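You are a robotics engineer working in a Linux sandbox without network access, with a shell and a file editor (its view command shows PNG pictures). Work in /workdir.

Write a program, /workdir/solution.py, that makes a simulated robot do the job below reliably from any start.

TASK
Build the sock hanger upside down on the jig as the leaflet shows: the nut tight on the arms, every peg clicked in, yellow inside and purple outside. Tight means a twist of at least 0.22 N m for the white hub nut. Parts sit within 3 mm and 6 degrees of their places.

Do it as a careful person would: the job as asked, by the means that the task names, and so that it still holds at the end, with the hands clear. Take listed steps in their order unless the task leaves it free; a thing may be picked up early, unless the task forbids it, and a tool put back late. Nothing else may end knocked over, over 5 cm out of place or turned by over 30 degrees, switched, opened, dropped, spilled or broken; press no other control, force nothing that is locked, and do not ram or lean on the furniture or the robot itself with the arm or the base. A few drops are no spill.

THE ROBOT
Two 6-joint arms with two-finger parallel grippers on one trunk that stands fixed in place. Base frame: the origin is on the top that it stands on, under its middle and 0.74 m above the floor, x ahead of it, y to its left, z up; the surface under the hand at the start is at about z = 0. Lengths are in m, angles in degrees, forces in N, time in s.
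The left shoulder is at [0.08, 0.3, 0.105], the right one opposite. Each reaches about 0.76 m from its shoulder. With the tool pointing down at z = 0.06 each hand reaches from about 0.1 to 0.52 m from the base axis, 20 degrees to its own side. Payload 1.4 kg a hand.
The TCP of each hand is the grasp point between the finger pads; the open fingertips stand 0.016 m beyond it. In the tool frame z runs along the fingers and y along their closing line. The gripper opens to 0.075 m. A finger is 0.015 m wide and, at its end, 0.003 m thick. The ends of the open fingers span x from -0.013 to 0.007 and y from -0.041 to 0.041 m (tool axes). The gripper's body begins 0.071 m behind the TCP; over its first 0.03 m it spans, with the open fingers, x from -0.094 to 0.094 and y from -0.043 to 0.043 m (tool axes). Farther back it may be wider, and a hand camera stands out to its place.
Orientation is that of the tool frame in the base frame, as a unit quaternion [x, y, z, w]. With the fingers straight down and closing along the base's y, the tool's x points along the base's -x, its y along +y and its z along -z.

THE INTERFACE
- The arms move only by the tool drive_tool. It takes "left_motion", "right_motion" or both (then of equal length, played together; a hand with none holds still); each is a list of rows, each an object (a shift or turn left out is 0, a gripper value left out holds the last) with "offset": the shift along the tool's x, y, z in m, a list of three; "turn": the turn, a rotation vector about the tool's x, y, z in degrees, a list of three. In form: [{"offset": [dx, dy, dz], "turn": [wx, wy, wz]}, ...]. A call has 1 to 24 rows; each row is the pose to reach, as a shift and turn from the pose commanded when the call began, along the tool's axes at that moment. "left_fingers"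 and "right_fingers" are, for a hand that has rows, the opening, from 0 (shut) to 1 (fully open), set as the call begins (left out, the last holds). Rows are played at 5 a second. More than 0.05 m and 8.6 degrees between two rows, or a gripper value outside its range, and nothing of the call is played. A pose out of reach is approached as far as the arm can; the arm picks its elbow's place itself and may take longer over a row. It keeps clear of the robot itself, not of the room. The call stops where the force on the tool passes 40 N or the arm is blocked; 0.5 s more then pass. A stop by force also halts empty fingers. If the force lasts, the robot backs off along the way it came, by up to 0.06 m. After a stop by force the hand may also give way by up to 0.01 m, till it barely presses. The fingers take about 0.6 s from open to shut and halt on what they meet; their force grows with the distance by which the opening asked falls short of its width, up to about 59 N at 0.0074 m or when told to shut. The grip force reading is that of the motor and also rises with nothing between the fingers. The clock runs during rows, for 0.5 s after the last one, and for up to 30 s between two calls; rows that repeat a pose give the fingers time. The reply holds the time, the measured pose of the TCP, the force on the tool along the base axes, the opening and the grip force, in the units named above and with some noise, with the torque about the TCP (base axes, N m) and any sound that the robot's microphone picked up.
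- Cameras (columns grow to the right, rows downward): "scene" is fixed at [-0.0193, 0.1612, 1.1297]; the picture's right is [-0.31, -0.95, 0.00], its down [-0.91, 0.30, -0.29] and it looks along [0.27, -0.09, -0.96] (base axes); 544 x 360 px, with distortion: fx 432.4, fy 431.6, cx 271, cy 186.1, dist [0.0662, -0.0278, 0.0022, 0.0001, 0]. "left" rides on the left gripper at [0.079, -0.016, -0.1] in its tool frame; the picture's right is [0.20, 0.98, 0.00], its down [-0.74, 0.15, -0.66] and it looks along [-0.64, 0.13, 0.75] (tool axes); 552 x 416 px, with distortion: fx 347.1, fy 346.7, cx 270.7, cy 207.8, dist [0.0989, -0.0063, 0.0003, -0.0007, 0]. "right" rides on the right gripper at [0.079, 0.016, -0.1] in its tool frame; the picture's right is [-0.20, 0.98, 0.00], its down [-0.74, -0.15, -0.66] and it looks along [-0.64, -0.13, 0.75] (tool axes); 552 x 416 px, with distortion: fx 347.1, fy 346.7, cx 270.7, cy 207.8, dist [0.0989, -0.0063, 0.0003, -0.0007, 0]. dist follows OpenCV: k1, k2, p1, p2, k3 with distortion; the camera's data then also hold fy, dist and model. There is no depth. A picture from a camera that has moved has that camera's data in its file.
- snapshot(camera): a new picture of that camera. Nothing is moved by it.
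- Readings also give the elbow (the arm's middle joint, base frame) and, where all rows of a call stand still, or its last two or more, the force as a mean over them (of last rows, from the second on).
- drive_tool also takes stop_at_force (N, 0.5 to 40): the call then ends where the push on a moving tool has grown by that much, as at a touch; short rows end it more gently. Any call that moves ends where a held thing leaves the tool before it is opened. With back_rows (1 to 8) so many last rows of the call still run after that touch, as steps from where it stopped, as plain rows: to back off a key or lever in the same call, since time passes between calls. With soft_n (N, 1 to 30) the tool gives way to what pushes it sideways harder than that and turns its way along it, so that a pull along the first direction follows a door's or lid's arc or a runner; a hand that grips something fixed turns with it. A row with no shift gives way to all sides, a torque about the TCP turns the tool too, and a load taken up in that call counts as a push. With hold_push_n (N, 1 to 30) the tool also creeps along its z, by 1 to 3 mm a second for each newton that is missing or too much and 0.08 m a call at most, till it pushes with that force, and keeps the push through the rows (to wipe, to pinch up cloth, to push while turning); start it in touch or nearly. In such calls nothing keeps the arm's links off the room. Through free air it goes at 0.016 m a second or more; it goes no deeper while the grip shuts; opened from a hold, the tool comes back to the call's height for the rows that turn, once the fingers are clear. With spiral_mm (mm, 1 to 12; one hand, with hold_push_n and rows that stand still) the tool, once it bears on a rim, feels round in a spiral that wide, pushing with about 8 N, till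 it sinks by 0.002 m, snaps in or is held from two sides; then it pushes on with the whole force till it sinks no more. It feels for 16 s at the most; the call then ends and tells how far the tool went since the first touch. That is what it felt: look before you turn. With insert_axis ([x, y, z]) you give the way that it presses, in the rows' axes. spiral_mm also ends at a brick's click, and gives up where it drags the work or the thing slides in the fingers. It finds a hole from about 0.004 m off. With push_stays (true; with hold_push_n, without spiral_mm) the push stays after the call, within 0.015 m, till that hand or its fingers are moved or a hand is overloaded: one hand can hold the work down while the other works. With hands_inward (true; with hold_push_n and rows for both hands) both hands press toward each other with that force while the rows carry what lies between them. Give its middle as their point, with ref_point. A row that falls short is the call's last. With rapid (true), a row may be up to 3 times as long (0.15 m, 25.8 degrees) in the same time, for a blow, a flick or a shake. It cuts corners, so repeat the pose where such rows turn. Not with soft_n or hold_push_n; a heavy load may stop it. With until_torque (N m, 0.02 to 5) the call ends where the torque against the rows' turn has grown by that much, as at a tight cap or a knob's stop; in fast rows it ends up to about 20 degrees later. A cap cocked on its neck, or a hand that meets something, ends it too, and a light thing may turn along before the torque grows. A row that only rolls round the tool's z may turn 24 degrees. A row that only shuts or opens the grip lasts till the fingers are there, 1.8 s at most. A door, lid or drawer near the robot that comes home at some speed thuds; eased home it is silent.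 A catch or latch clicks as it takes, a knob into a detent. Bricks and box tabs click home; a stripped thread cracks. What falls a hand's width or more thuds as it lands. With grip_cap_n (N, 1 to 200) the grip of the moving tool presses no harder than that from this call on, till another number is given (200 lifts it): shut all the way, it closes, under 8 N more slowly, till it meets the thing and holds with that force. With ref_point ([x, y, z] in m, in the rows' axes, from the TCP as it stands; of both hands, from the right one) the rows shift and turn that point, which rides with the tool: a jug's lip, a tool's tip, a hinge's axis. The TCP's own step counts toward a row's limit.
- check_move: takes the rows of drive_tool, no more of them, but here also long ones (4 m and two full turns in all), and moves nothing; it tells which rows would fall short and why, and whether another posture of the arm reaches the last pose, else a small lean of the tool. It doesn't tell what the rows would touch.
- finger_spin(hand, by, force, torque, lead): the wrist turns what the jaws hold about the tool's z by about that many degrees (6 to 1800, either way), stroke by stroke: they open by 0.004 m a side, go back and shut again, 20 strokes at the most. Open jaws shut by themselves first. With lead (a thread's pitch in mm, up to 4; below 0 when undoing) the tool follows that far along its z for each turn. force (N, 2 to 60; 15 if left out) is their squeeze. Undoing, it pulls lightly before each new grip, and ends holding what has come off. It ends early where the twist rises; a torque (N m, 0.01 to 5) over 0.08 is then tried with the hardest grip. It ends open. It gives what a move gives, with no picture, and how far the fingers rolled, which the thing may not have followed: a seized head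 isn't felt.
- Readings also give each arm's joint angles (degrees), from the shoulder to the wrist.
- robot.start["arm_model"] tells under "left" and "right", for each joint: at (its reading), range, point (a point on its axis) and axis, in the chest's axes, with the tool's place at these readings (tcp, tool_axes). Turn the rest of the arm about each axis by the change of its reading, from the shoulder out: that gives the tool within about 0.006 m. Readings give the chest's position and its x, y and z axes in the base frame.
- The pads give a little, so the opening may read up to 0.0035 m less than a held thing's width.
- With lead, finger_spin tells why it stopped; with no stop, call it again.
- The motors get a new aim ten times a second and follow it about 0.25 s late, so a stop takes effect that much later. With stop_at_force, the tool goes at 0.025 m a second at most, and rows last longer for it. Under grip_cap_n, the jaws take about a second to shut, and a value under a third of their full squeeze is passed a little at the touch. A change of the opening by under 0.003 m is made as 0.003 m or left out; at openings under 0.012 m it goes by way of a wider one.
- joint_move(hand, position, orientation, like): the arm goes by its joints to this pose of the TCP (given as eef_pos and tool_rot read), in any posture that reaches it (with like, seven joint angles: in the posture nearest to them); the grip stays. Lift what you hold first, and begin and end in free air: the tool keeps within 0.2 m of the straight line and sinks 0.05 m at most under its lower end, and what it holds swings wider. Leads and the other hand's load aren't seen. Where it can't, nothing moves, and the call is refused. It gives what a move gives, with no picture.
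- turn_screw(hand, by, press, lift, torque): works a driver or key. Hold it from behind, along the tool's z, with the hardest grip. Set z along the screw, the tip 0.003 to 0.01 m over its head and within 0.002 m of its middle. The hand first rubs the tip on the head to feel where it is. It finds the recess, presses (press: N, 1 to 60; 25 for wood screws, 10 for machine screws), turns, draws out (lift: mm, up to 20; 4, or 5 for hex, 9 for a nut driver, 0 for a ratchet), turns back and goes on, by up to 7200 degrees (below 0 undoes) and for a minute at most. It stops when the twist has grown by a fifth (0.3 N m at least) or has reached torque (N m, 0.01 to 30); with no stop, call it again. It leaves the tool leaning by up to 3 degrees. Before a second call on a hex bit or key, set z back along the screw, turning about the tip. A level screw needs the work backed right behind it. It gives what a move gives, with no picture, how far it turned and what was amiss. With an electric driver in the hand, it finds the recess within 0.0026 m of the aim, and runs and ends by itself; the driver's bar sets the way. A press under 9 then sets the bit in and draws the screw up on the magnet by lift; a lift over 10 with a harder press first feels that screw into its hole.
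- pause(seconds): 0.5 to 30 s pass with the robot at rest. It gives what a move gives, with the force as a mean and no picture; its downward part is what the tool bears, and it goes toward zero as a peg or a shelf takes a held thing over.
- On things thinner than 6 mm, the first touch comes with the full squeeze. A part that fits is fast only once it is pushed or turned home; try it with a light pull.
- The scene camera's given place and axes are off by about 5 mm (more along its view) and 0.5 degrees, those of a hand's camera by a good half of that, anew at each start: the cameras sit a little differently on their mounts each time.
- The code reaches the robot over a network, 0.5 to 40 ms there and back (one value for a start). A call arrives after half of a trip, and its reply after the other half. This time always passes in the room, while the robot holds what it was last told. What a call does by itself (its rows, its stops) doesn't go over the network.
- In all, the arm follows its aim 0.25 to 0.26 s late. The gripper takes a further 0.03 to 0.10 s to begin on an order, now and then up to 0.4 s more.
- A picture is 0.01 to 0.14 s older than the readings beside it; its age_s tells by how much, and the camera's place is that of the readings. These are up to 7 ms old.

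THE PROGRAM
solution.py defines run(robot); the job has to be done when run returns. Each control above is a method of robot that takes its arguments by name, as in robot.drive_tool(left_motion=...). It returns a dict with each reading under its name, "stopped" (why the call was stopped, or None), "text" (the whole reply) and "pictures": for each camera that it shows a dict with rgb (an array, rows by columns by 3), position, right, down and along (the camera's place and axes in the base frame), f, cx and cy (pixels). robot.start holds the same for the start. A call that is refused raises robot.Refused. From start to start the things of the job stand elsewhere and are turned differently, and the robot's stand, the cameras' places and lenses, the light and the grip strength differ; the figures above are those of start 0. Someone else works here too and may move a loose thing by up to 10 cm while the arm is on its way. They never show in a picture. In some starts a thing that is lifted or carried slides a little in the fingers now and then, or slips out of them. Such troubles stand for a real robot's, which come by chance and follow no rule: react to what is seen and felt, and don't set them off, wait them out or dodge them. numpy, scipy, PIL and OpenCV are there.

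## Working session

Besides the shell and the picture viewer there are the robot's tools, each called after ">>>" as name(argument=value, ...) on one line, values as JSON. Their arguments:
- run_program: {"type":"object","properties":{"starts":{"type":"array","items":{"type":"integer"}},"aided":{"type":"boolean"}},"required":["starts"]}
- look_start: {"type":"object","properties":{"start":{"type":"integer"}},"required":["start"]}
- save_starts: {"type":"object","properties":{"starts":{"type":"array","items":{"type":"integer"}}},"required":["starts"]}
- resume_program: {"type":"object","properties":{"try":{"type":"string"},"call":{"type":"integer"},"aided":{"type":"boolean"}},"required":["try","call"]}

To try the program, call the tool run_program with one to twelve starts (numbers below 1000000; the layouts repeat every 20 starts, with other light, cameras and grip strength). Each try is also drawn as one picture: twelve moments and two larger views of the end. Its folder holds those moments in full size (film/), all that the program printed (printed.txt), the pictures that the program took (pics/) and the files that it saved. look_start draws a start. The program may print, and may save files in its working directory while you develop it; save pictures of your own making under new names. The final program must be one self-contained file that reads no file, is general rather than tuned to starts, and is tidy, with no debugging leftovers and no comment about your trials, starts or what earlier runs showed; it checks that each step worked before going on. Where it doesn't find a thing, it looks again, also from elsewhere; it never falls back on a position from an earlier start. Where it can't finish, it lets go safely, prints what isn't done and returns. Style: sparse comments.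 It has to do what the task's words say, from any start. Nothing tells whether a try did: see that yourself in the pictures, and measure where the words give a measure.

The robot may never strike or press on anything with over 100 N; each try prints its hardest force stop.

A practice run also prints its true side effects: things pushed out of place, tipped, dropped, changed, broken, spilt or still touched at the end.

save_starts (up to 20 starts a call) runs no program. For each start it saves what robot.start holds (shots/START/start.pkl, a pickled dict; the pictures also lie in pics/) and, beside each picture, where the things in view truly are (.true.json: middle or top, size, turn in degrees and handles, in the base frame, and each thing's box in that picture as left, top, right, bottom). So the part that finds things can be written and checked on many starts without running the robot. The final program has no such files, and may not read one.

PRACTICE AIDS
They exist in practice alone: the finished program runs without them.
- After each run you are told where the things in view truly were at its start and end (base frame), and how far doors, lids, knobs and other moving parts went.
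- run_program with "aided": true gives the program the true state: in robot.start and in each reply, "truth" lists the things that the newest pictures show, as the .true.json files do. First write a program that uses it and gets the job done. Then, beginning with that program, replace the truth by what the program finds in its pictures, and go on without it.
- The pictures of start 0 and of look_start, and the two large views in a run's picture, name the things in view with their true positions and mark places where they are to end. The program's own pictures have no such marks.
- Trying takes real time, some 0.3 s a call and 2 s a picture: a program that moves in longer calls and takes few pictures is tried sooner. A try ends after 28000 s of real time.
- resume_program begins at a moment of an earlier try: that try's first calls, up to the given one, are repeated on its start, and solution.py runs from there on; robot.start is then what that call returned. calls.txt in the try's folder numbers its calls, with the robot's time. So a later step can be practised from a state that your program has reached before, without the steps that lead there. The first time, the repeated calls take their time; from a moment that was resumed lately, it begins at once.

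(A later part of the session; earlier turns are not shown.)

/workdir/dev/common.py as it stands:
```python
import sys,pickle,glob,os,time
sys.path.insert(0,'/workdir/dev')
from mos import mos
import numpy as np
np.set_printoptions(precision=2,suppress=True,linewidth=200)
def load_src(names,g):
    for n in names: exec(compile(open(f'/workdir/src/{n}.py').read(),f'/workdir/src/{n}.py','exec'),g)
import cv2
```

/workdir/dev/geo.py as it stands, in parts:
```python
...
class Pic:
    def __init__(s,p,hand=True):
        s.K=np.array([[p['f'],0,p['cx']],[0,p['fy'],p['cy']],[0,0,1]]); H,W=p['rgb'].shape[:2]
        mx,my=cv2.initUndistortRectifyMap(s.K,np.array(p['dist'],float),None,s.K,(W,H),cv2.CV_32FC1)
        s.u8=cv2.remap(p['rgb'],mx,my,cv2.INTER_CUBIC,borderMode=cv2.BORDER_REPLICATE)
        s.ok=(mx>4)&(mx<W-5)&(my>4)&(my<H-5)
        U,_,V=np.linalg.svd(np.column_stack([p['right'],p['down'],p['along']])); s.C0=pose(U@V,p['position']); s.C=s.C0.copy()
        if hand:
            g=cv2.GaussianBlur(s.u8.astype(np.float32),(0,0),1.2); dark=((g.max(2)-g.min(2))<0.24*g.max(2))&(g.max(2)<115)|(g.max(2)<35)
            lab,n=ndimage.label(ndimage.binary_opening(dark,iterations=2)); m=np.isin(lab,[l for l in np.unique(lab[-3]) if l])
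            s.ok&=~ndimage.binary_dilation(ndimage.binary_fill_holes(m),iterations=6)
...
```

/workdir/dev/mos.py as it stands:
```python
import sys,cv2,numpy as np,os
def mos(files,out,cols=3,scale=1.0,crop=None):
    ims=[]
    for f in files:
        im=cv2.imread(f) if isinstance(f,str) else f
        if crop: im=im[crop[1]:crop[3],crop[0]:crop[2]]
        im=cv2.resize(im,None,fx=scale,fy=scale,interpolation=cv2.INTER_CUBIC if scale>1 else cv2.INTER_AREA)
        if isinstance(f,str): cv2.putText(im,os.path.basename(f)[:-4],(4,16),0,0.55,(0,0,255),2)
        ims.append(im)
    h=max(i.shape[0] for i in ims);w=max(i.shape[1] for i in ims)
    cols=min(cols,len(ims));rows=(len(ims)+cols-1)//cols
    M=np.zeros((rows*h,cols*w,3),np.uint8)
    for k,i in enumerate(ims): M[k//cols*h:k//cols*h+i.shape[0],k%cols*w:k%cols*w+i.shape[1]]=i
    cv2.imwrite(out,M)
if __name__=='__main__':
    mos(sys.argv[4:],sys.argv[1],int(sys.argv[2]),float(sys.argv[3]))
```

View /workdir/v/all.png

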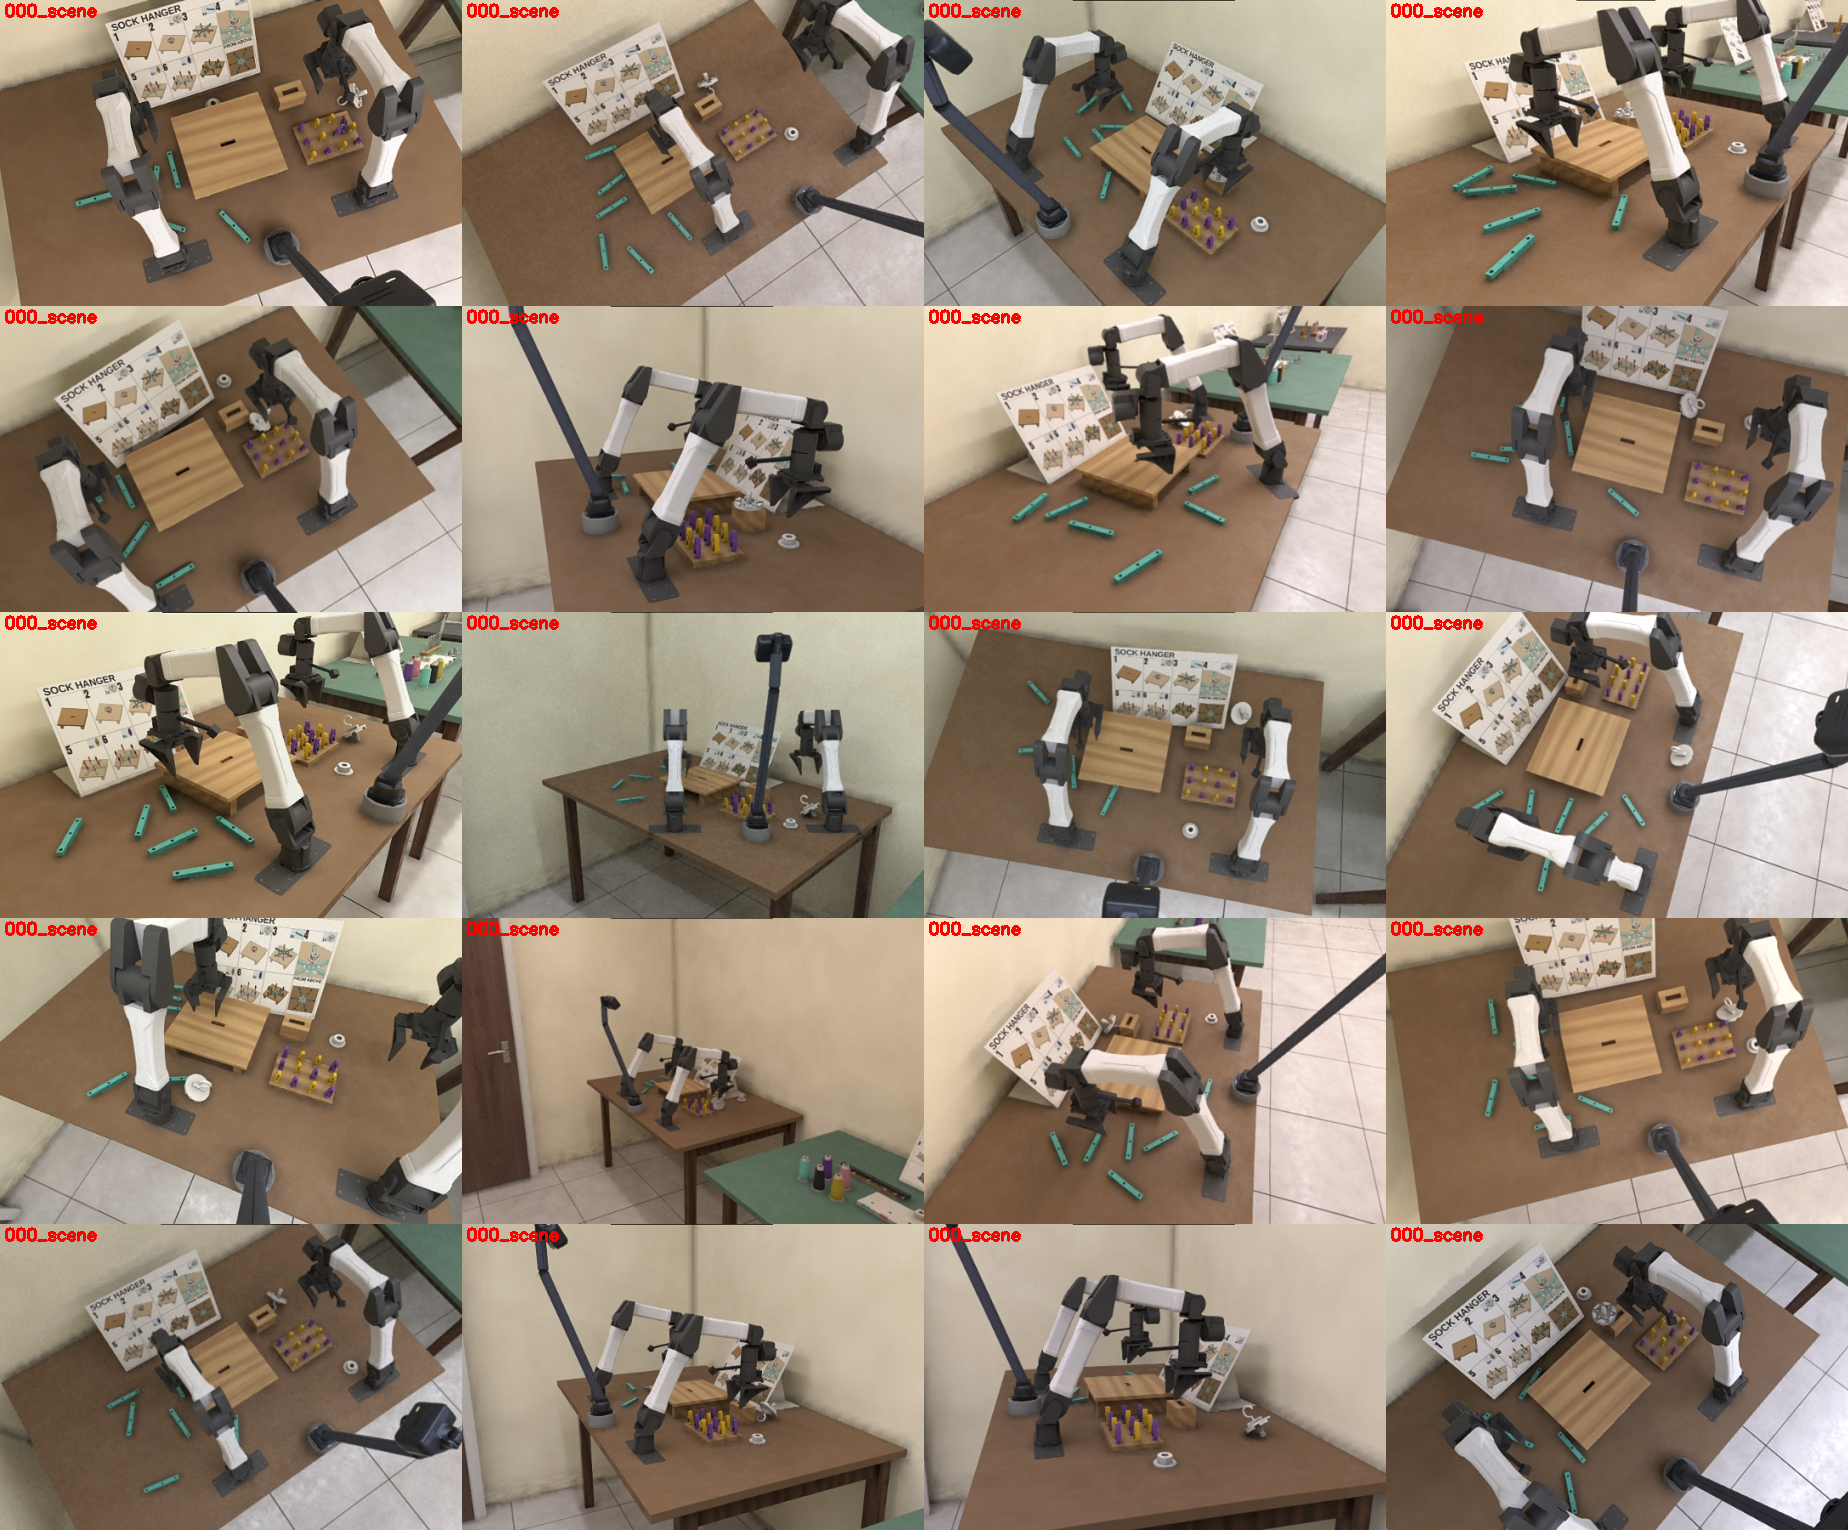

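>>> run_program(starts=[10,11,12,13,14,15,16,17,18,19], aided=true)

```text
start 10: the program ran to its end; ended at 53 s after 46 calls; force stops 0; side effects: none; picture: runs/008_start10/film.png
truly, at the start (base frame, m): hanger hub middle [0.615, -0.246, 0.041], turned -144.0 degrees; hanger arm middle [0.437, 0.386, 0.008], turned 135.0 degrees; hanger arm middle [0.213, 0.179, 0.008], turned -14.0 degrees; hanger arm middle [0.551, 0.343, 0.008], turned -121.0 degrees; hanger arm middle [0.292, 0.331, 0.008], turned -163.0 degrees; hanger arm middle [0.352, 0.486, 0.008], turned 104.0 degrees; hanger arm middle [0.584, 0.536, 0.008], turned 52.0 degrees; white hub nut middle [0.155, -0.12, 0.011], turned -22.0 degrees; yellow hanger peg middle [0.277, -0.09, 0.037], turned -90.0 degrees; yellow hanger peg middle [0.325, -0.14, 0.037], turned -90.0 degrees; yellow hanger peg middle [0.277, -0.19, 0.037], turned -90.0 degrees; yellow hanger peg middle [0.325, -0.24, 0.037], turned -90.0 degrees; yellow hanger peg middle [0.373, -0.14, 0.037], turned -90.0 degrees; yellow hanger peg middle [0.373, -0.19, 0.037], turned -90.0 degrees; purple hanger peg middle [0.277, -0.14, 0.037], turned -90.0 degrees; purple hanger peg middle [0.277, -0.24, 0.037], turned -90.0 degrees
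truly, at the end (base frame, m): hanger hub middle [0.615, -0.246, 0.041], turned -144.0 degrees; hanger arm middle [0.437, 0.386, 0.008], turned 135.0 degrees; hanger arm middle [0.213, 0.179, 0.008], turned -14.0 degrees; hanger arm middle [0.551, 0.343, 0.008], turned -121.0 degrees; hanger arm middle [0.292, 0.331, 0.008], turned -163.0 degrees; hanger arm middle [0.352, 0.486, 0.008], turned 104.0 degrees; hanger arm middle [0.584, 0.536, 0.008], turned 52.0 degrees; white hub nut middle [0.155, -0.12, 0.011], turned -22.0 degrees; yellow hanger peg middle [0.277, -0.09, 0.037], turned -90.0 degrees; yellow hanger peg middle [0.325, -0.14, 0.037], turned -90.0 degrees; yellow hanger peg middle [0.277, -0.19, 0.037], turned -90.0 degrees; yellow hanger peg middle [0.325, -0.24, 0.037], turned -90.0 degrees; yellow hanger peg middle [0.373, -0.14, 0.037], turned -90.0 degrees; yellow hanger peg middle [0.373, -0.19, 0.037], turned -90.0 degrees; purple hanger peg middle [0.277, -0.14, 0.037], turned -90.0 degrees; purple hanger peg middle [0.277, -0.24, 0.037], turned -90.0 degrees

start 11: the program ran to its end; ended at 53 s after 46 calls; force stops 0; side effects: none; picture: runs/008_start11/film.png
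truly, at the start (base frame, m): hanger hub middle [0.056, -0.141, 0.041], turned -1.0 degrees; hanger arm middle [0.256, 0.187, 0.008], turned -116.0 degrees; hanger arm middle [0.361, 0.185, 0.008], turned 87.0 degrees; hanger arm middle [0.353, 0.367, 0.008], turned -81.0 degrees; hanger arm middle [0.48, 0.199, 0.008], turned -75.0 degrees; hanger arm middle [0.147, 0.094, 0.008], turned 142.0 degrees; hanger arm middle [0.626, 0.227, 0.008], turned 53.0 degrees; white hub nut middle [0.491, -0.416, 0.011], turned 95.0 degrees; yellow hanger peg middle [0.277, -0.29, 0.037], turned -90.0 degrees; yellow hanger peg middle [0.325, -0.34, 0.037], turned -90.0 degrees; yellow hanger peg middle [0.277, -0.39, 0.037], turned -90.0 degrees; yellow hanger peg middle [0.325, -0.44, 0.037], turned -90.0 degrees; yellow hanger peg middle [0.373, -0.34, 0.037], turned -90.0 degrees; yellow hanger peg middle [0.373, -0.39, 0.037], turned -90.0 degrees; purple hanger peg middle [0.277, -0.34, 0.037], turned -90.0 degrees; purple hanger peg middle [0.277, -0.44, 0.037], turned -90.0 degrees
truly, at the end (base frame, m): hanger hub middle [0.056, -0.141, 0.041], turned -1.0 degrees; hanger arm middle [0.256, 0.187, 0.008], turned -116.0 degrees; hanger arm middle [0.361, 0.185, 0.008], turned 87.0 degrees; hanger arm middle [0.353, 0.367, 0.008], turned -81.0 degrees; hanger arm middle [0.48, 0.199, 0.008], turned -75.0 degrees; hanger arm middle [0.147, 0.094, 0.008], turned 142.0 degrees; hanger arm middle [0.626, 0.227, 0.008], turned 53.0 degrees; white hub nut middle [0.491, -0.416, 0.011], turned 95.0 degrees; yellow hanger peg middle [0.277, -0.29, 0.037], turned -90.0 degrees; yellow hanger peg middle [0.325, -0.34, 0.037], turned -90.0 degrees; yellow hanger peg middle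 [0.277, -0.39, 0.037], turned -90.0 degrees; yellow hanger peg middle [0.325, -0.44, 0.037], turned -90.0 degrees; yellow hanger peg middle [0.373, -0.34, 0.037], turned -90.0 degrees; yellow hanger peg middle [0.373, -0.39, 0.037], turned -90.0 degrees; purple hanger peg middle [0.277, -0.34, 0.037], turned -90.0 degrees; purple hanger peg middle [0.277, -0.44, 0.037], turned -90.0 degrees

start 12: the program ran to its end; ended at 53 s after 46 calls; force stops 0; side effects: none; picture: runs/008_start12/film.png
truly, at the start (base frame, m): hanger hub middle [0.163, 0.217, 0.041], turned -79.0 degrees; hanger arm middle [0.182, 0.289, 0.008], turned 113.0 degrees; hanger arm middle [0.578, 0.472, 0.008], turned -79.0 degrees; hanger arm middle [0.448, 0.496, 0.008], turned -80.0 degrees; hanger arm middle [0.087, 0.494, 0.008], turned -30.0 degrees; hanger arm middle [0.51, 0.521, 0.008], turned -95.0 degrees; white hub nut middle [0.515, -0.148, 0.011], turned 139.0 degrees; yellow hanger peg middle [0.277, 0.01, 0.037], turned -90.0 degrees; yellow hanger peg middle [0.325, -0.04, 0.037], turned -90.0 degrees; yellow hanger peg middle [0.277, -0.09, 0.037], turned -90.0 degrees; yellow hanger peg middle [0.325, -0.14, 0.037], turned -90.0 degrees; yellow hanger peg middle [0.373, -0.04, 0.037], turned -90.0 degrees; yellow hanger peg middle [0.373, -0.09, 0.037], turned -90.0 degrees; purple hanger peg middle [0.277, -0.04, 0.037], turned -90.0 degrees; purple hanger peg middle [0.277, -0.14, 0.037], turned -90.0 degrees; purple hanger peg middle [0.325, 0.01, 0.037], turned -90.0 degrees
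truly, at the end (base frame, m): hanger hub middle [0.163, 0.217, 0.041], turned -79.0 degrees; hanger arm middle [0.182, 0.289, 0.008], turned 113.0 degrees; hanger arm middle [0.348, 0.585, 0.008], turned -134.0 degrees; hanger arm middle [0.578, 0.472, 0.008], turned -79.0 degrees; hanger arm middle [0.448, 0.496, 0.008], turned -80.0 degrees; hanger arm middle [0.087, 0.494, 0.008], turned -30.0 degrees; hanger arm middle [0.51, 0.521, 0.008], turned -95.0 degrees; white hub nut middle [0.515, -0.148, 0.011], turned 139.0 degrees; yellow hanger peg middle [0.277, 0.01, 0.037], turned -90.0 degrees; yellow hanger peg middle [0.325, -0.04, 0.037], turned -90.0 degrees; yellow hanger peg middle [0.277, -0.09, 0.037], turned -90.0 degrees; yellow hanger peg middle [0.325, -0.14, 0.037], turned -90.0 degrees; yellow hanger peg middle [0.373, -0.04, 0.037], turned -90.0 degrees; yellow hanger peg middle [0.373, -0.09, 0.037], turned -90.0 degrees; purple hanger peg middle [0.277, -0.04, 0.037], turned -90.0 degrees; purple hanger peg middle [0.277, -0.14, 0.037], turned -90.0 degrees

start 13: the program ran to its end; ended at 53 s after 46 calls; force stops 0; side effects: none; picture: runs/008_start13/film.png
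truly, at the start (base frame, m): hanger hub middle [0.454, -0.235, 0.029], turned -27.0 degrees; hanger arm middle [0.202, 0.29, 0.008], turned -133.0 degrees; hanger arm middle [0.288, 0.421, 0.008], turned -85.0 degrees; hanger arm middle [0.348, 0.449, 0.008], turned -86.0 degrees; hanger arm middle [0.43, 0.293, 0.008], turned 8.0 degrees; hanger arm middle [0.476, 0.516, 0.008], turned 101.0 degrees; hanger arm middle [0.556, 0.384, 0.008], turned 60.0 degrees; white hub nut middle [0.679, -0.189, 0.011], turned 166.0 degrees; yellow hanger peg middle [0.277, -0.14, 0.037], turned -90.0 degrees; yellow hanger peg middle [0.325, -0.19, 0.037], turned -90.0 degrees; yellow hanger peg middle [0.277, -0.24, 0.037], turned -90.0 degrees; yellow hanger peg middle [0.325, -0.29, 0.037], turned -90.0 degrees; yellow hanger peg middle [0.373, -0.19, 0.037], turned -90.0 degrees; yellow hanger peg middle [0.373, -0.24, 0.037], turned -90.0 degrees; purple hanger peg middle [0.277, -0.19, 0.037], turned -90.0 degrees; purple hanger peg middle [0.277, -0.29, 0.037], turned -90.0 degrees
truly, at the end (base frame, m): hanger hub middle [0.454, -0.235, 0.029], turned -27.0 degrees; hanger arm middle [0.202, 0.29, 0.008], turned -133.0 degrees; hanger arm middle [0.288, 0.421, 0.008], turned -85.0 degrees; hanger arm middle [0.348, 0.449, 0.008], turned -86.0 degrees; hanger arm middle [0.43, 0.293, 0.008], turned 8.0 degrees; hanger arm middle [0.476, 0.516, 0.008], turned 101.0 degrees; white hub nut middle [0.679, -0.189, 0.011], turned 166.0 degrees; yellow hanger peg middle [0.277, -0.14, 0.037], turned -90.0 degrees; yellow hanger peg middle [0.325, -0.19, 0.037], turned -90.0 degrees; yellow hanger peg middle [0.277, -0.24, 0.037], turned -90.0 degrees; yellow hanger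 peg middle [0.325, -0.29, 0.037], turned -90.0 degrees; yellow hanger peg middle [0.373, -0.19, 0.037], turned -90.0 degrees; yellow hanger peg middle [0.373, -0.24, 0.037], turned -90.0 degrees; purple hanger peg middle [0.277, -0.19, 0.037], turned -90.0 degrees; purple hanger peg middle [0.277, -0.29, 0.037], turned -90.0 degrees; purple hanger peg middle [0.325, -0.24, 0.037], turned -90.0 degrees

start 14: the program ran to its end; ended at 52 s after 46 calls; force stops 0; side effects: none; picture: runs/008_start14/film.png
truly, at the start (base frame, m): hanger hub middle [0.571, -0.184, 0.029], turned -80.0 degrees; hanger arm middle [0.13, 0.046, 0.008], turned 84.0 degrees; hanger arm middle [0.312, 0.427, 0.008], turned -22.0 degrees; hanger arm middle [0.244, 0.271, 0.008], turned -135.0 degrees; hanger arm middle [0.339, 0.296, 0.008], turned 102.0 degrees; hanger arm middle [0.546, 0.375, 0.008], turned 136.0 degrees; hanger arm middle [0.445, 0.333, 0.008], turned 86.0 degrees; white hub nut middle [0.166, -0.366, 0.011], turned -131.0 degrees; yellow hanger peg middle [0.277, -0.19, 0.037], turned -90.0 degrees; yellow hanger peg middle [0.325, -0.24, 0.037], turned -90.0 degrees; yellow hanger peg middle [0.277, -0.29, 0.037], turned -90.0 degrees; yellow hanger peg middle [0.325, -0.34, 0.037], turned -90.0 degrees; yellow hanger peg middle [0.373, -0.24, 0.037], turned -90.0 degrees; yellow hanger peg middle [0.373, -0.29, 0.037], turned -90.0 degrees; purple hanger peg middle [0.277, -0.24, 0.037], turned -90.0 degrees; purple hanger peg middle [0.277, -0.34, 0.037], turned -90.0 degrees
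truly, at the end (base frame, m): hanger hub middle [0.571, -0.184, 0.029], turned -80.0 degrees; hanger arm middle [0.13, 0.046, 0.008], turned 84.0 degrees; hanger arm middle [0.312, 0.427, 0.008], turned -22.0 degrees; hanger arm middle [0.244, 0.271, 0.008], turned -135.0 degrees; hanger arm middle [0.339, 0.296, 0.008], turned 102.0 degrees; hanger arm middle [0.546, 0.375, 0.008], turned 136.0 degrees; hanger arm middle [0.445, 0.333, 0.008], turned 86.0 degrees; white hub nut middle [0.166, -0.366, 0.011], turned -131.0 degrees; yellow hanger peg middle [0.277, -0.19, 0.037], turned -90.0 degrees; yellow hanger peg middle [0.325, -0.24, 0.037], turned -90.0 degrees; yellow hanger peg middle [0.277, -0.29, 0.037], turned -90.0 degrees; yellow hanger peg middle [0.325, -0.34, 0.037], turned -90.0 degrees; yellow hanger peg middle [0.373, -0.24, 0.037], turned -90.0 degrees; yellow hanger peg middle [0.373, -0.29, 0.037], turned -90.0 degrees; purple hanger peg middle [0.277, -0.24, 0.037], turned -90.0 degrees; purple hanger peg middle [0.277, -0.34, 0.037], turned -90.0 degrees

start 15: the program ran to its end; ended at 54 s after 46 calls; force stops 0; side effects: none; picture: runs/008_start15/film.png
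truly, at the start (base frame, m): hanger hub middle [0.366, -0.322, 0.041], turned 18.0 degrees; hanger arm middle [0.278, 0.354, 0.008], turned 49.0 degrees; hanger arm middle [0.437, 0.354, 0.008], turned -75.0 degrees; hanger arm middle [0.133, 0.337, 0.008], turned -87.0 degrees; hanger arm middle [0.16, 0.188, 0.008], turned 54.0 degrees; hanger arm middle [0.535, 0.464, 0.008], turned 177.0 degrees; hanger arm middle [0.26, 0.518, 0.008], turned 158.0 degrees; white hub nut middle [0.233, -0.385, 0.011], turned 143.0 degrees; yellow hanger peg middle [0.227, -0.14, 0.037], turned -90.0 degrees; yellow hanger peg middle [0.275, -0.19, 0.037], turned -90.0 degrees; yellow hanger peg middle [0.227, -0.24, 0.037], turned -90.0 degrees; yellow hanger peg middle [0.275, -0.29, 0.037], turned -90.0 degrees; yellow hanger peg middle [0.323, -0.19, 0.037], turned -90.0 degrees; yellow hanger peg middle [0.323, -0.24, 0.037], turned -90.0 degrees; purple hanger peg middle [0.227, -0.19, 0.037], turned -90.0 degrees; purple hanger peg middle [0.227, -0.29, 0.037], turned -90.0 degrees
truly, at the end (base frame, m): hanger hub middle [0.366, -0.322, 0.041], turned 18.0 degrees; hanger arm middle [0.278, 0.354, 0.008], turned 49.0 degrees; hanger arm middle [0.437, 0.354, 0.008], turned -75.0 degrees; hanger arm middle [0.133, 0.337, 0.008], turned -87.0 degrees; hanger arm middle [0.16, 0.188, 0.008], turned 54.0 degrees; hanger arm middle [0.535, 0.464, 0.008], turned 177.0 degrees; hanger arm middle [0.26, 0.518, 0.008], turned 158.0 degrees; white hub nut middle [0.233, -0.385, 0.011], turned 143.0 degrees; yellow hanger peg middle [0.227, -0.14, 0.037], turned -90.0 degrees; yellow hanger peg middle [0.275, -0.19, 0.037], turned -90.0 degrees; yellow hanger peg middle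 [0.227, -0.24, 0.037], turned -90.0 degrees; yellow hanger peg middle [0.275, -0.29, 0.037], turned -90.0 degrees; yellow hanger peg middle [0.323, -0.19, 0.037], turned -90.0 degrees; yellow hanger peg middle [0.323, -0.24, 0.037], turned -90.0 degrees; purple hanger peg middle [0.227, -0.19, 0.037], turned -90.0 degrees; purple hanger peg middle [0.227, -0.29, 0.037], turned -90.0 degrees

start 16: the program ran to its end; ended at 54 s after 46 calls; force stops 0; side effects: none; picture: runs/008_start16/film.png
truly, at the start (base frame, m): hanger hub middle [0.534, -0.187, 0.029], turned -163.0 degrees; hanger arm middle [0.327, 0.382, 0.008], turned 2.0 degrees; hanger arm middle [0.187, 0.233, 0.008], turned -32.0 degrees; hanger arm middle [0.179, 0.544, 0.008], turned -101.0 degrees; hanger arm middle [0.462, 0.318, 0.008], turned 177.0 degrees; hanger arm middle [0.435, 0.521, 0.008], turned 143.0 degrees; hanger arm middle [0.517, 0.507, 0.008], turned 87.0 degrees; white hub nut middle [0.154, -0.265, 0.011], turned 27.0 degrees; yellow hanger peg middle [0.277, -0.09, 0.037], turned -90.0 degrees; yellow hanger peg middle [0.325, -0.14, 0.037], turned -90.0 degrees; yellow hanger peg middle [0.277, -0.19, 0.037], turned -90.0 degrees; yellow hanger peg middle [0.325, -0.24, 0.037], turned -90.0 degrees; yellow hanger peg middle [0.373, -0.14, 0.037], turned -90.0 degrees; yellow hanger peg middle [0.373, -0.19, 0.037], turned -90.0 degrees; purple hanger peg middle [0.277, -0.14, 0.037], turned -90.0 degrees; purple hanger peg middle [0.277, -0.24, 0.037], turned -90.0 degrees
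truly, at the end (base frame, m): hanger hub middle [0.534, -0.187, 0.029], turned -163.0 degrees; hanger arm middle [0.327, 0.382, 0.008], turned 2.0 degrees; hanger arm middle [0.187, 0.233, 0.008], turned -32.0 degrees; hanger arm middle [0.179, 0.544, 0.008], turned -101.0 degrees; hanger arm middle [0.462, 0.318, 0.008], turned 177.0 degrees; hanger arm middle [0.435, 0.521, 0.008], turned 143.0 degrees; hanger arm middle [0.517, 0.507, 0.008], turned 87.0 degrees; white hub nut middle [0.154, -0.265, 0.011], turned 27.0 degrees; yellow hanger peg middle [0.277, -0.09, 0.037], turned -90.0 degrees; yellow hanger peg middle [0.325, -0.14, 0.037], turned -90.0 degrees; yellow hanger peg middle [0.277, -0.19, 0.037], turned -90.0 degrees; yellow hanger peg middle [0.325, -0.24, 0.037], turned -90.0 degrees; yellow hanger peg middle [0.373, -0.14, 0.037], turned -90.0 degrees; yellow hanger peg middle [0.373, -0.19, 0.037], turned -90.0 degrees; purple hanger peg middle [0.277, -0.14, 0.037], turned -90.0 degrees; purple hanger peg middle [0.277, -0.24, 0.037], turned -90.0 degrees

start 17: the program ran to its end; ended at 53 s after 46 calls; force stops 0; side effects: none; picture: runs/008_start17/film.png
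truly, at the start (base frame, m): hanger hub middle [0.583, -0.231, 0.029], turned -80.0 degrees; hanger arm middle [0.248, 0.42, 0.008], turned 87.0 degrees; hanger arm middle [0.169, 0.182, 0.008], turned -137.0 degrees; hanger arm middle [0.445, 0.406, 0.008], turned 157.0 degrees; hanger arm middle [0.328, 0.324, 0.008], turned -70.0 degrees; hanger arm middle [0.431, 0.245, 0.008], turned -143.0 degrees; hanger arm middle [0.569, 0.297, 0.008], turned -100.0 degrees; white hub nut middle [0.428, -0.396, 0.011], turned 88.0 degrees; yellow hanger peg middle [0.277, -0.19, 0.037], turned -90.0 degrees; yellow hanger peg middle [0.325, -0.24, 0.037], turned -90.0 degrees; yellow hanger peg middle [0.277, -0.29, 0.037], turned -90.0 degrees; yellow hanger peg middle [0.325, -0.34, 0.037], turned -90.0 degrees; yellow hanger peg middle [0.373, -0.24, 0.037], turned -90.0 degrees; yellow hanger peg middle [0.373, -0.29, 0.037], turned -90.0 degrees; purple hanger peg middle [0.277, -0.24, 0.037], turned -90.0 degrees; purple hanger peg middle [0.277, -0.34, 0.037], turned -90.0 degrees
truly, at the end (base frame, m): hanger hub middle [0.583, -0.231, 0.029], turned -80.0 degrees; hanger arm middle [0.248, 0.42, 0.008], turned 87.0 degrees; hanger arm middle [0.169, 0.182, 0.008], turned -137.0 degrees; hanger arm middle [0.445, 0.406, 0.008], turned 157.0 degrees; hanger arm middle [0.328, 0.324, 0.008], turned -70.0 degrees; hanger arm middle [0.431, 0.245, 0.008], turned -143.0 degrees; white hub nut middle [0.428, -0.396, 0.011], turned 88.0 degrees; yellow hanger peg middle [0.277, -0.19, 0.037], turned -90.0 degrees; yellow hanger peg middle [0.325, -0.24, 0.037], turned -90.0 degrees; yellow hanger peg middle [0.277, -0.29, 0.037], turned -90.0 degrees; yellow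 hanger peg middle [0.325, -0.34, 0.037], turned -90.0 degrees; yellow hanger peg middle [0.373, -0.24, 0.037], turned -90.0 degrees; yellow hanger peg middle [0.373, -0.29, 0.037], turned -90.0 degrees; purple hanger peg middle [0.277, -0.24, 0.037], turned -90.0 degrees; purple hanger peg middle [0.277, -0.34, 0.037], turned -90.0 degrees; purple hanger peg middle [0.325, -0.19, 0.037], turned -90.0 degrees

start 18: the program ran to its end; ended at 54 s after 46 calls; force stops 0; side effects: none; picture: runs/008_start18/film.png
truly, at the start (base frame, m): hanger hub middle [0.611, -0.382, 0.041], turned 123.0 degrees; hanger arm middle [0.147, 0.043, 0.008], turned -158.0 degrees; hanger arm middle [0.342, 0.369, 0.008], turned -36.0 degrees; hanger arm middle [0.168, 0.164, 0.008], turned -112.0 degrees; hanger arm middle [0.431, 0.205, 0.008], turned 28.0 degrees; hanger arm middle [0.452, 0.405, 0.008], turned 107.0 degrees; white hub nut middle [0.315, -0.502, 0.011], turned 25.0 degrees; yellow hanger peg middle [0.227, -0.24, 0.037], turned -90.0 degrees; yellow hanger peg middle [0.275, -0.29, 0.037], turned -90.0 degrees; yellow hanger peg middle [0.227, -0.34, 0.037], turned -90.0 degrees; yellow hanger peg middle [0.275, -0.39, 0.037], turned -90.0 degrees; yellow hanger peg middle [0.323, -0.29, 0.037], turned -90.0 degrees; yellow hanger peg middle [0.323, -0.34, 0.037], turned -90.0 degrees; purple hanger peg middle [0.227, -0.29, 0.037], turned -90.0 degrees; purple hanger peg middle [0.227, -0.39, 0.037], turned -90.0 degrees; purple hanger peg middle [0.275, -0.24, 0.037], turned -90.0 degrees
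truly, at the end (base frame, m): hanger hub middle [0.611, -0.382, 0.041], turned 123.0 degrees; hanger arm middle [0.18, 0.364, 0.008], turned 84.0 degrees; hanger arm middle [0.147, 0.043, 0.008], turned -158.0 degrees; hanger arm middle [0.342, 0.369, 0.008], turned -36.0 degrees; hanger arm middle [0.168, 0.164, 0.008], turned -112.0 degrees; hanger arm middle [0.431, 0.205, 0.008], turned 28.0 degrees; hanger arm middle [0.452, 0.405, 0.008], turned 107.0 degrees; white hub nut middle [0.315, -0.502, 0.011], turned 25.0 degrees; yellow hanger peg middle [0.227, -0.24, 0.037], turned -90.0 degrees; yellow hanger peg middle [0.275, -0.29, 0.037], turned -90.0 degrees; yellow hanger peg middle [0.227, -0.34, 0.037], turned -90.0 degrees; yellow hanger peg middle [0.275, -0.39, 0.037], turned -90.0 degrees; yellow hanger peg middle [0.323, -0.29, 0.037], turned -90.0 degrees; yellow hanger peg middle [0.323, -0.34, 0.037], turned -90.0 degrees; purple hanger peg middle [0.227, -0.29, 0.037], turned -90.0 degrees; purple hanger peg middle [0.227, -0.39, 0.037], turned -90.0 degrees

start 19: the program ran to its end; ended at 54 s after 46 calls; force stops 0; side effects: none; picture: runs/008_start19/film.png
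truly, at the start (base frame, m): hanger hub middle [0.532, -0.221, 0.055], turned -90.0 degrees; hanger arm middle [0.288, 0.412, 0.008], turned 112.0 degrees; hanger arm middle [0.454, 0.272, 0.008], turned -160.0 degrees; hanger arm middle [0.304, 0.171, 0.008], turned 176.0 degrees; hanger arm middle [0.553, 0.116, 0.008], turned 104.0 degrees; hanger arm middle [0.57, 0.337, 0.008], turned 95.0 degrees; hanger arm middle [0.209, 0.267, 0.008], turned -33.0 degrees; white hub nut middle [0.666, -0.25, 0.011], turned -151.0 degrees; yellow hanger peg middle [0.277, -0.24, 0.037], turned -90.0 degrees; yellow hanger peg middle [0.325, -0.29, 0.037], turned -90.0 degrees; yellow hanger peg middle [0.277, -0.34, 0.037], turned -90.0 degrees; yellow hanger peg middle [0.325, -0.39, 0.037], turned -90.0 degrees; yellow hanger peg middle [0.373, -0.29, 0.037], turned -90.0 degrees; yellow hanger peg middle [0.373, -0.34, 0.037], turned -90.0 degrees; purple hanger peg middle [0.277, -0.29, 0.037], turned -90.0 degrees; purple hanger peg middle [0.277, -0.39, 0.037], turned -90.0 degrees
truly, at the end (base frame, m): hanger hub middle [0.532, -0.221, 0.055], turned -90.0 degrees; hanger arm middle [0.288, 0.412, 0.008], turned 112.0 degrees; hanger arm middle [0.454, 0.272, 0.008], turned -160.0 degrees; hanger arm middle [0.304, 0.171, 0.008], turned 176.0 degrees; hanger arm middle [0.553, 0.116, 0.008], turned 104.0 degrees; hanger arm middle [0.57, 0.337, 0.008], turned 95.0 degrees; hanger arm middle [0.209, 0.267, 0.008], turned -33.0 degrees; white hub nut middle [0.666, -0.25, 0.011], turned -151.0 degrees; yellow hanger peg middle [0.277, -0.24, 0.037], turned -90.0 degrees; yellow hanger peg middle [0.325, -0.29, 0.037], turned -90.0 degrees; yellow hanger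 peg middle [0.277, -0.34, 0.037], turned -90.0 degrees; yellow hanger peg middle [0.325, -0.39, 0.037], turned -90.0 degrees; yellow hanger peg middle [0.373, -0.29, 0.037], turned -90.0 degrees; yellow hanger peg middle [0.373, -0.34, 0.037], turned -90.0 degrees; purple hanger peg middle [0.277, -0.29, 0.037], turned -90.0 degrees; purple hanger peg middle [0.277, -0.39, 0.037], turned -90.0 degrees
```

```bash
cd /workdir && cat > dev/h1.py <<'E'
from common import *
ims=[]
for st in range(20):
    L=pickle.load(open(glob.glob(f'runs/00[78]_start{st}/log.pkl')[0],'rb')); c=[]
    for k,e in enumerate(L):
        if e['kind']!='snap': continue
        for t in e['truth'] or []:
            if t['name']=='hanger hub':
                if st==0 and not c: print(t)
                p=e['pic']; d=np.array(t['centre'])-p['position']; z=d@p['along']; u=d@p['right']/z*p['f']+p['cx']; v=d@p['down']/z*p['f']+p['cy']
                if 40<u<510 and 40<v<380 and abs(u-280)>(v-110)*.5: c.append((z,k,u,v))
    for z,k,u,v in sorted(c)[:2]:
        r=int(.085/z*347); im=cv2.getRectSubPix(np.ascontiguousarray(L[k]['pic']['rgb'][...,::-1]),(2*r,2*r),(u,v)); im=cv2.resize(im,(250,250),interpolation=cv2.INTER_CUBIC); cv2.putText(im,f'{st}:{k}',(3,15),0,.5,(0,0,255),2); ims.append(im)
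mos(ims,'v/a.png',7)
E
python3 dev/h1.py
```

```text
{'name': 'hanger hub', 'centre': [0.376, -0.387, 0.029], 'size': [0.084, 0.084, 0.099], 'yaw': 163.0, 'tilt': 55, 'foot_top_z': [-0.039, 0.098]}
{'name': 'hanger hub', 'centre': [0.376, -0.387, 0.029], 'size': [0.084, 0.084, 0.099], 'yaw': 163.0, 'tilt': 55, 'foot_top_z': [-0.039, 0.098]}
{'name': 'hanger hub', 'centre': [0.376, -0.387, 0.029], 'size': [0.084, 0.084, 0.099], 'yaw': 163.0, 'tilt': 55, 'foot_top_z': [-0.039, 0.098]}
{'name': 'hanger hub', 'centre': [0.376, -0.387, 0.029], 'size': [0.084, 0.084, 0.099], 'yaw': 163.0, 'tilt': 55, 'foot_top_z': [-0.039, 0.098]}
{'name': 'hanger hub', 'centre': [0.376, -0.387, 0.029], 'size': [0.084, 0.084, 0.099], 'yaw': 163.0, 'tilt': 55, 'foot_top_z': [-0.039, 0.098]}
{'name': 'hanger hub', 'centre': [0.376, -0.387, 0.029], 'size': [0.084, 0.084, 0.099], 'yaw': 163.0, 'tilt': 55, 'foot_top_z': [-0.039, 0.098]}
{'name': 'hanger hub', 'centre': [0.376, -0.387, 0.029], 'size': [0.084, 0.084, 0.099], 'yaw': 163.0, 'tilt': 55, 'foot_top_z': [-0.039, 0.098]}
{'name': 'hanger hub', 'centre': [0.376, -0.387, 0.029], 'size': [0.084, 0.084, 0.099], 'yaw': 163.0, 'tilt': 55, 'foot_top_z': [-0.039, 0.098]}
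{'name': 'hanger hub', 'centre': [0.376, -0.387, 0.029], 'size': [0.084, 0.084, 0.099], 'yaw': 163.0, 'tilt': 55, 'foot_top_z': [-0.039, 0.098]}
{'name': 'hanger hub', 'centre': [0.376, -0.387, 0.029], 'size': [0.084, 0.084, 0.099], 'yaw': 163.0, 'tilt': 55, 'foot_top_z': [-0.039, 0.098]}
{'name': 'hanger hub', 'centre': [0.376, -0.387, 0.029], 'size': [0.084, 0.084, 0.099], 'yaw': 163.0, 'tilt': 55, 'foot_top_z': [-0.039, 0.098]}
{'name': 'hanger hub', 'centre': [0.376, -0.387, 0.029], 'size': [0.084, 0.084, 0.099], 'yaw': 163.0, 'tilt': 55, 'foot_top_z': [-0.039, 0.098]}
```

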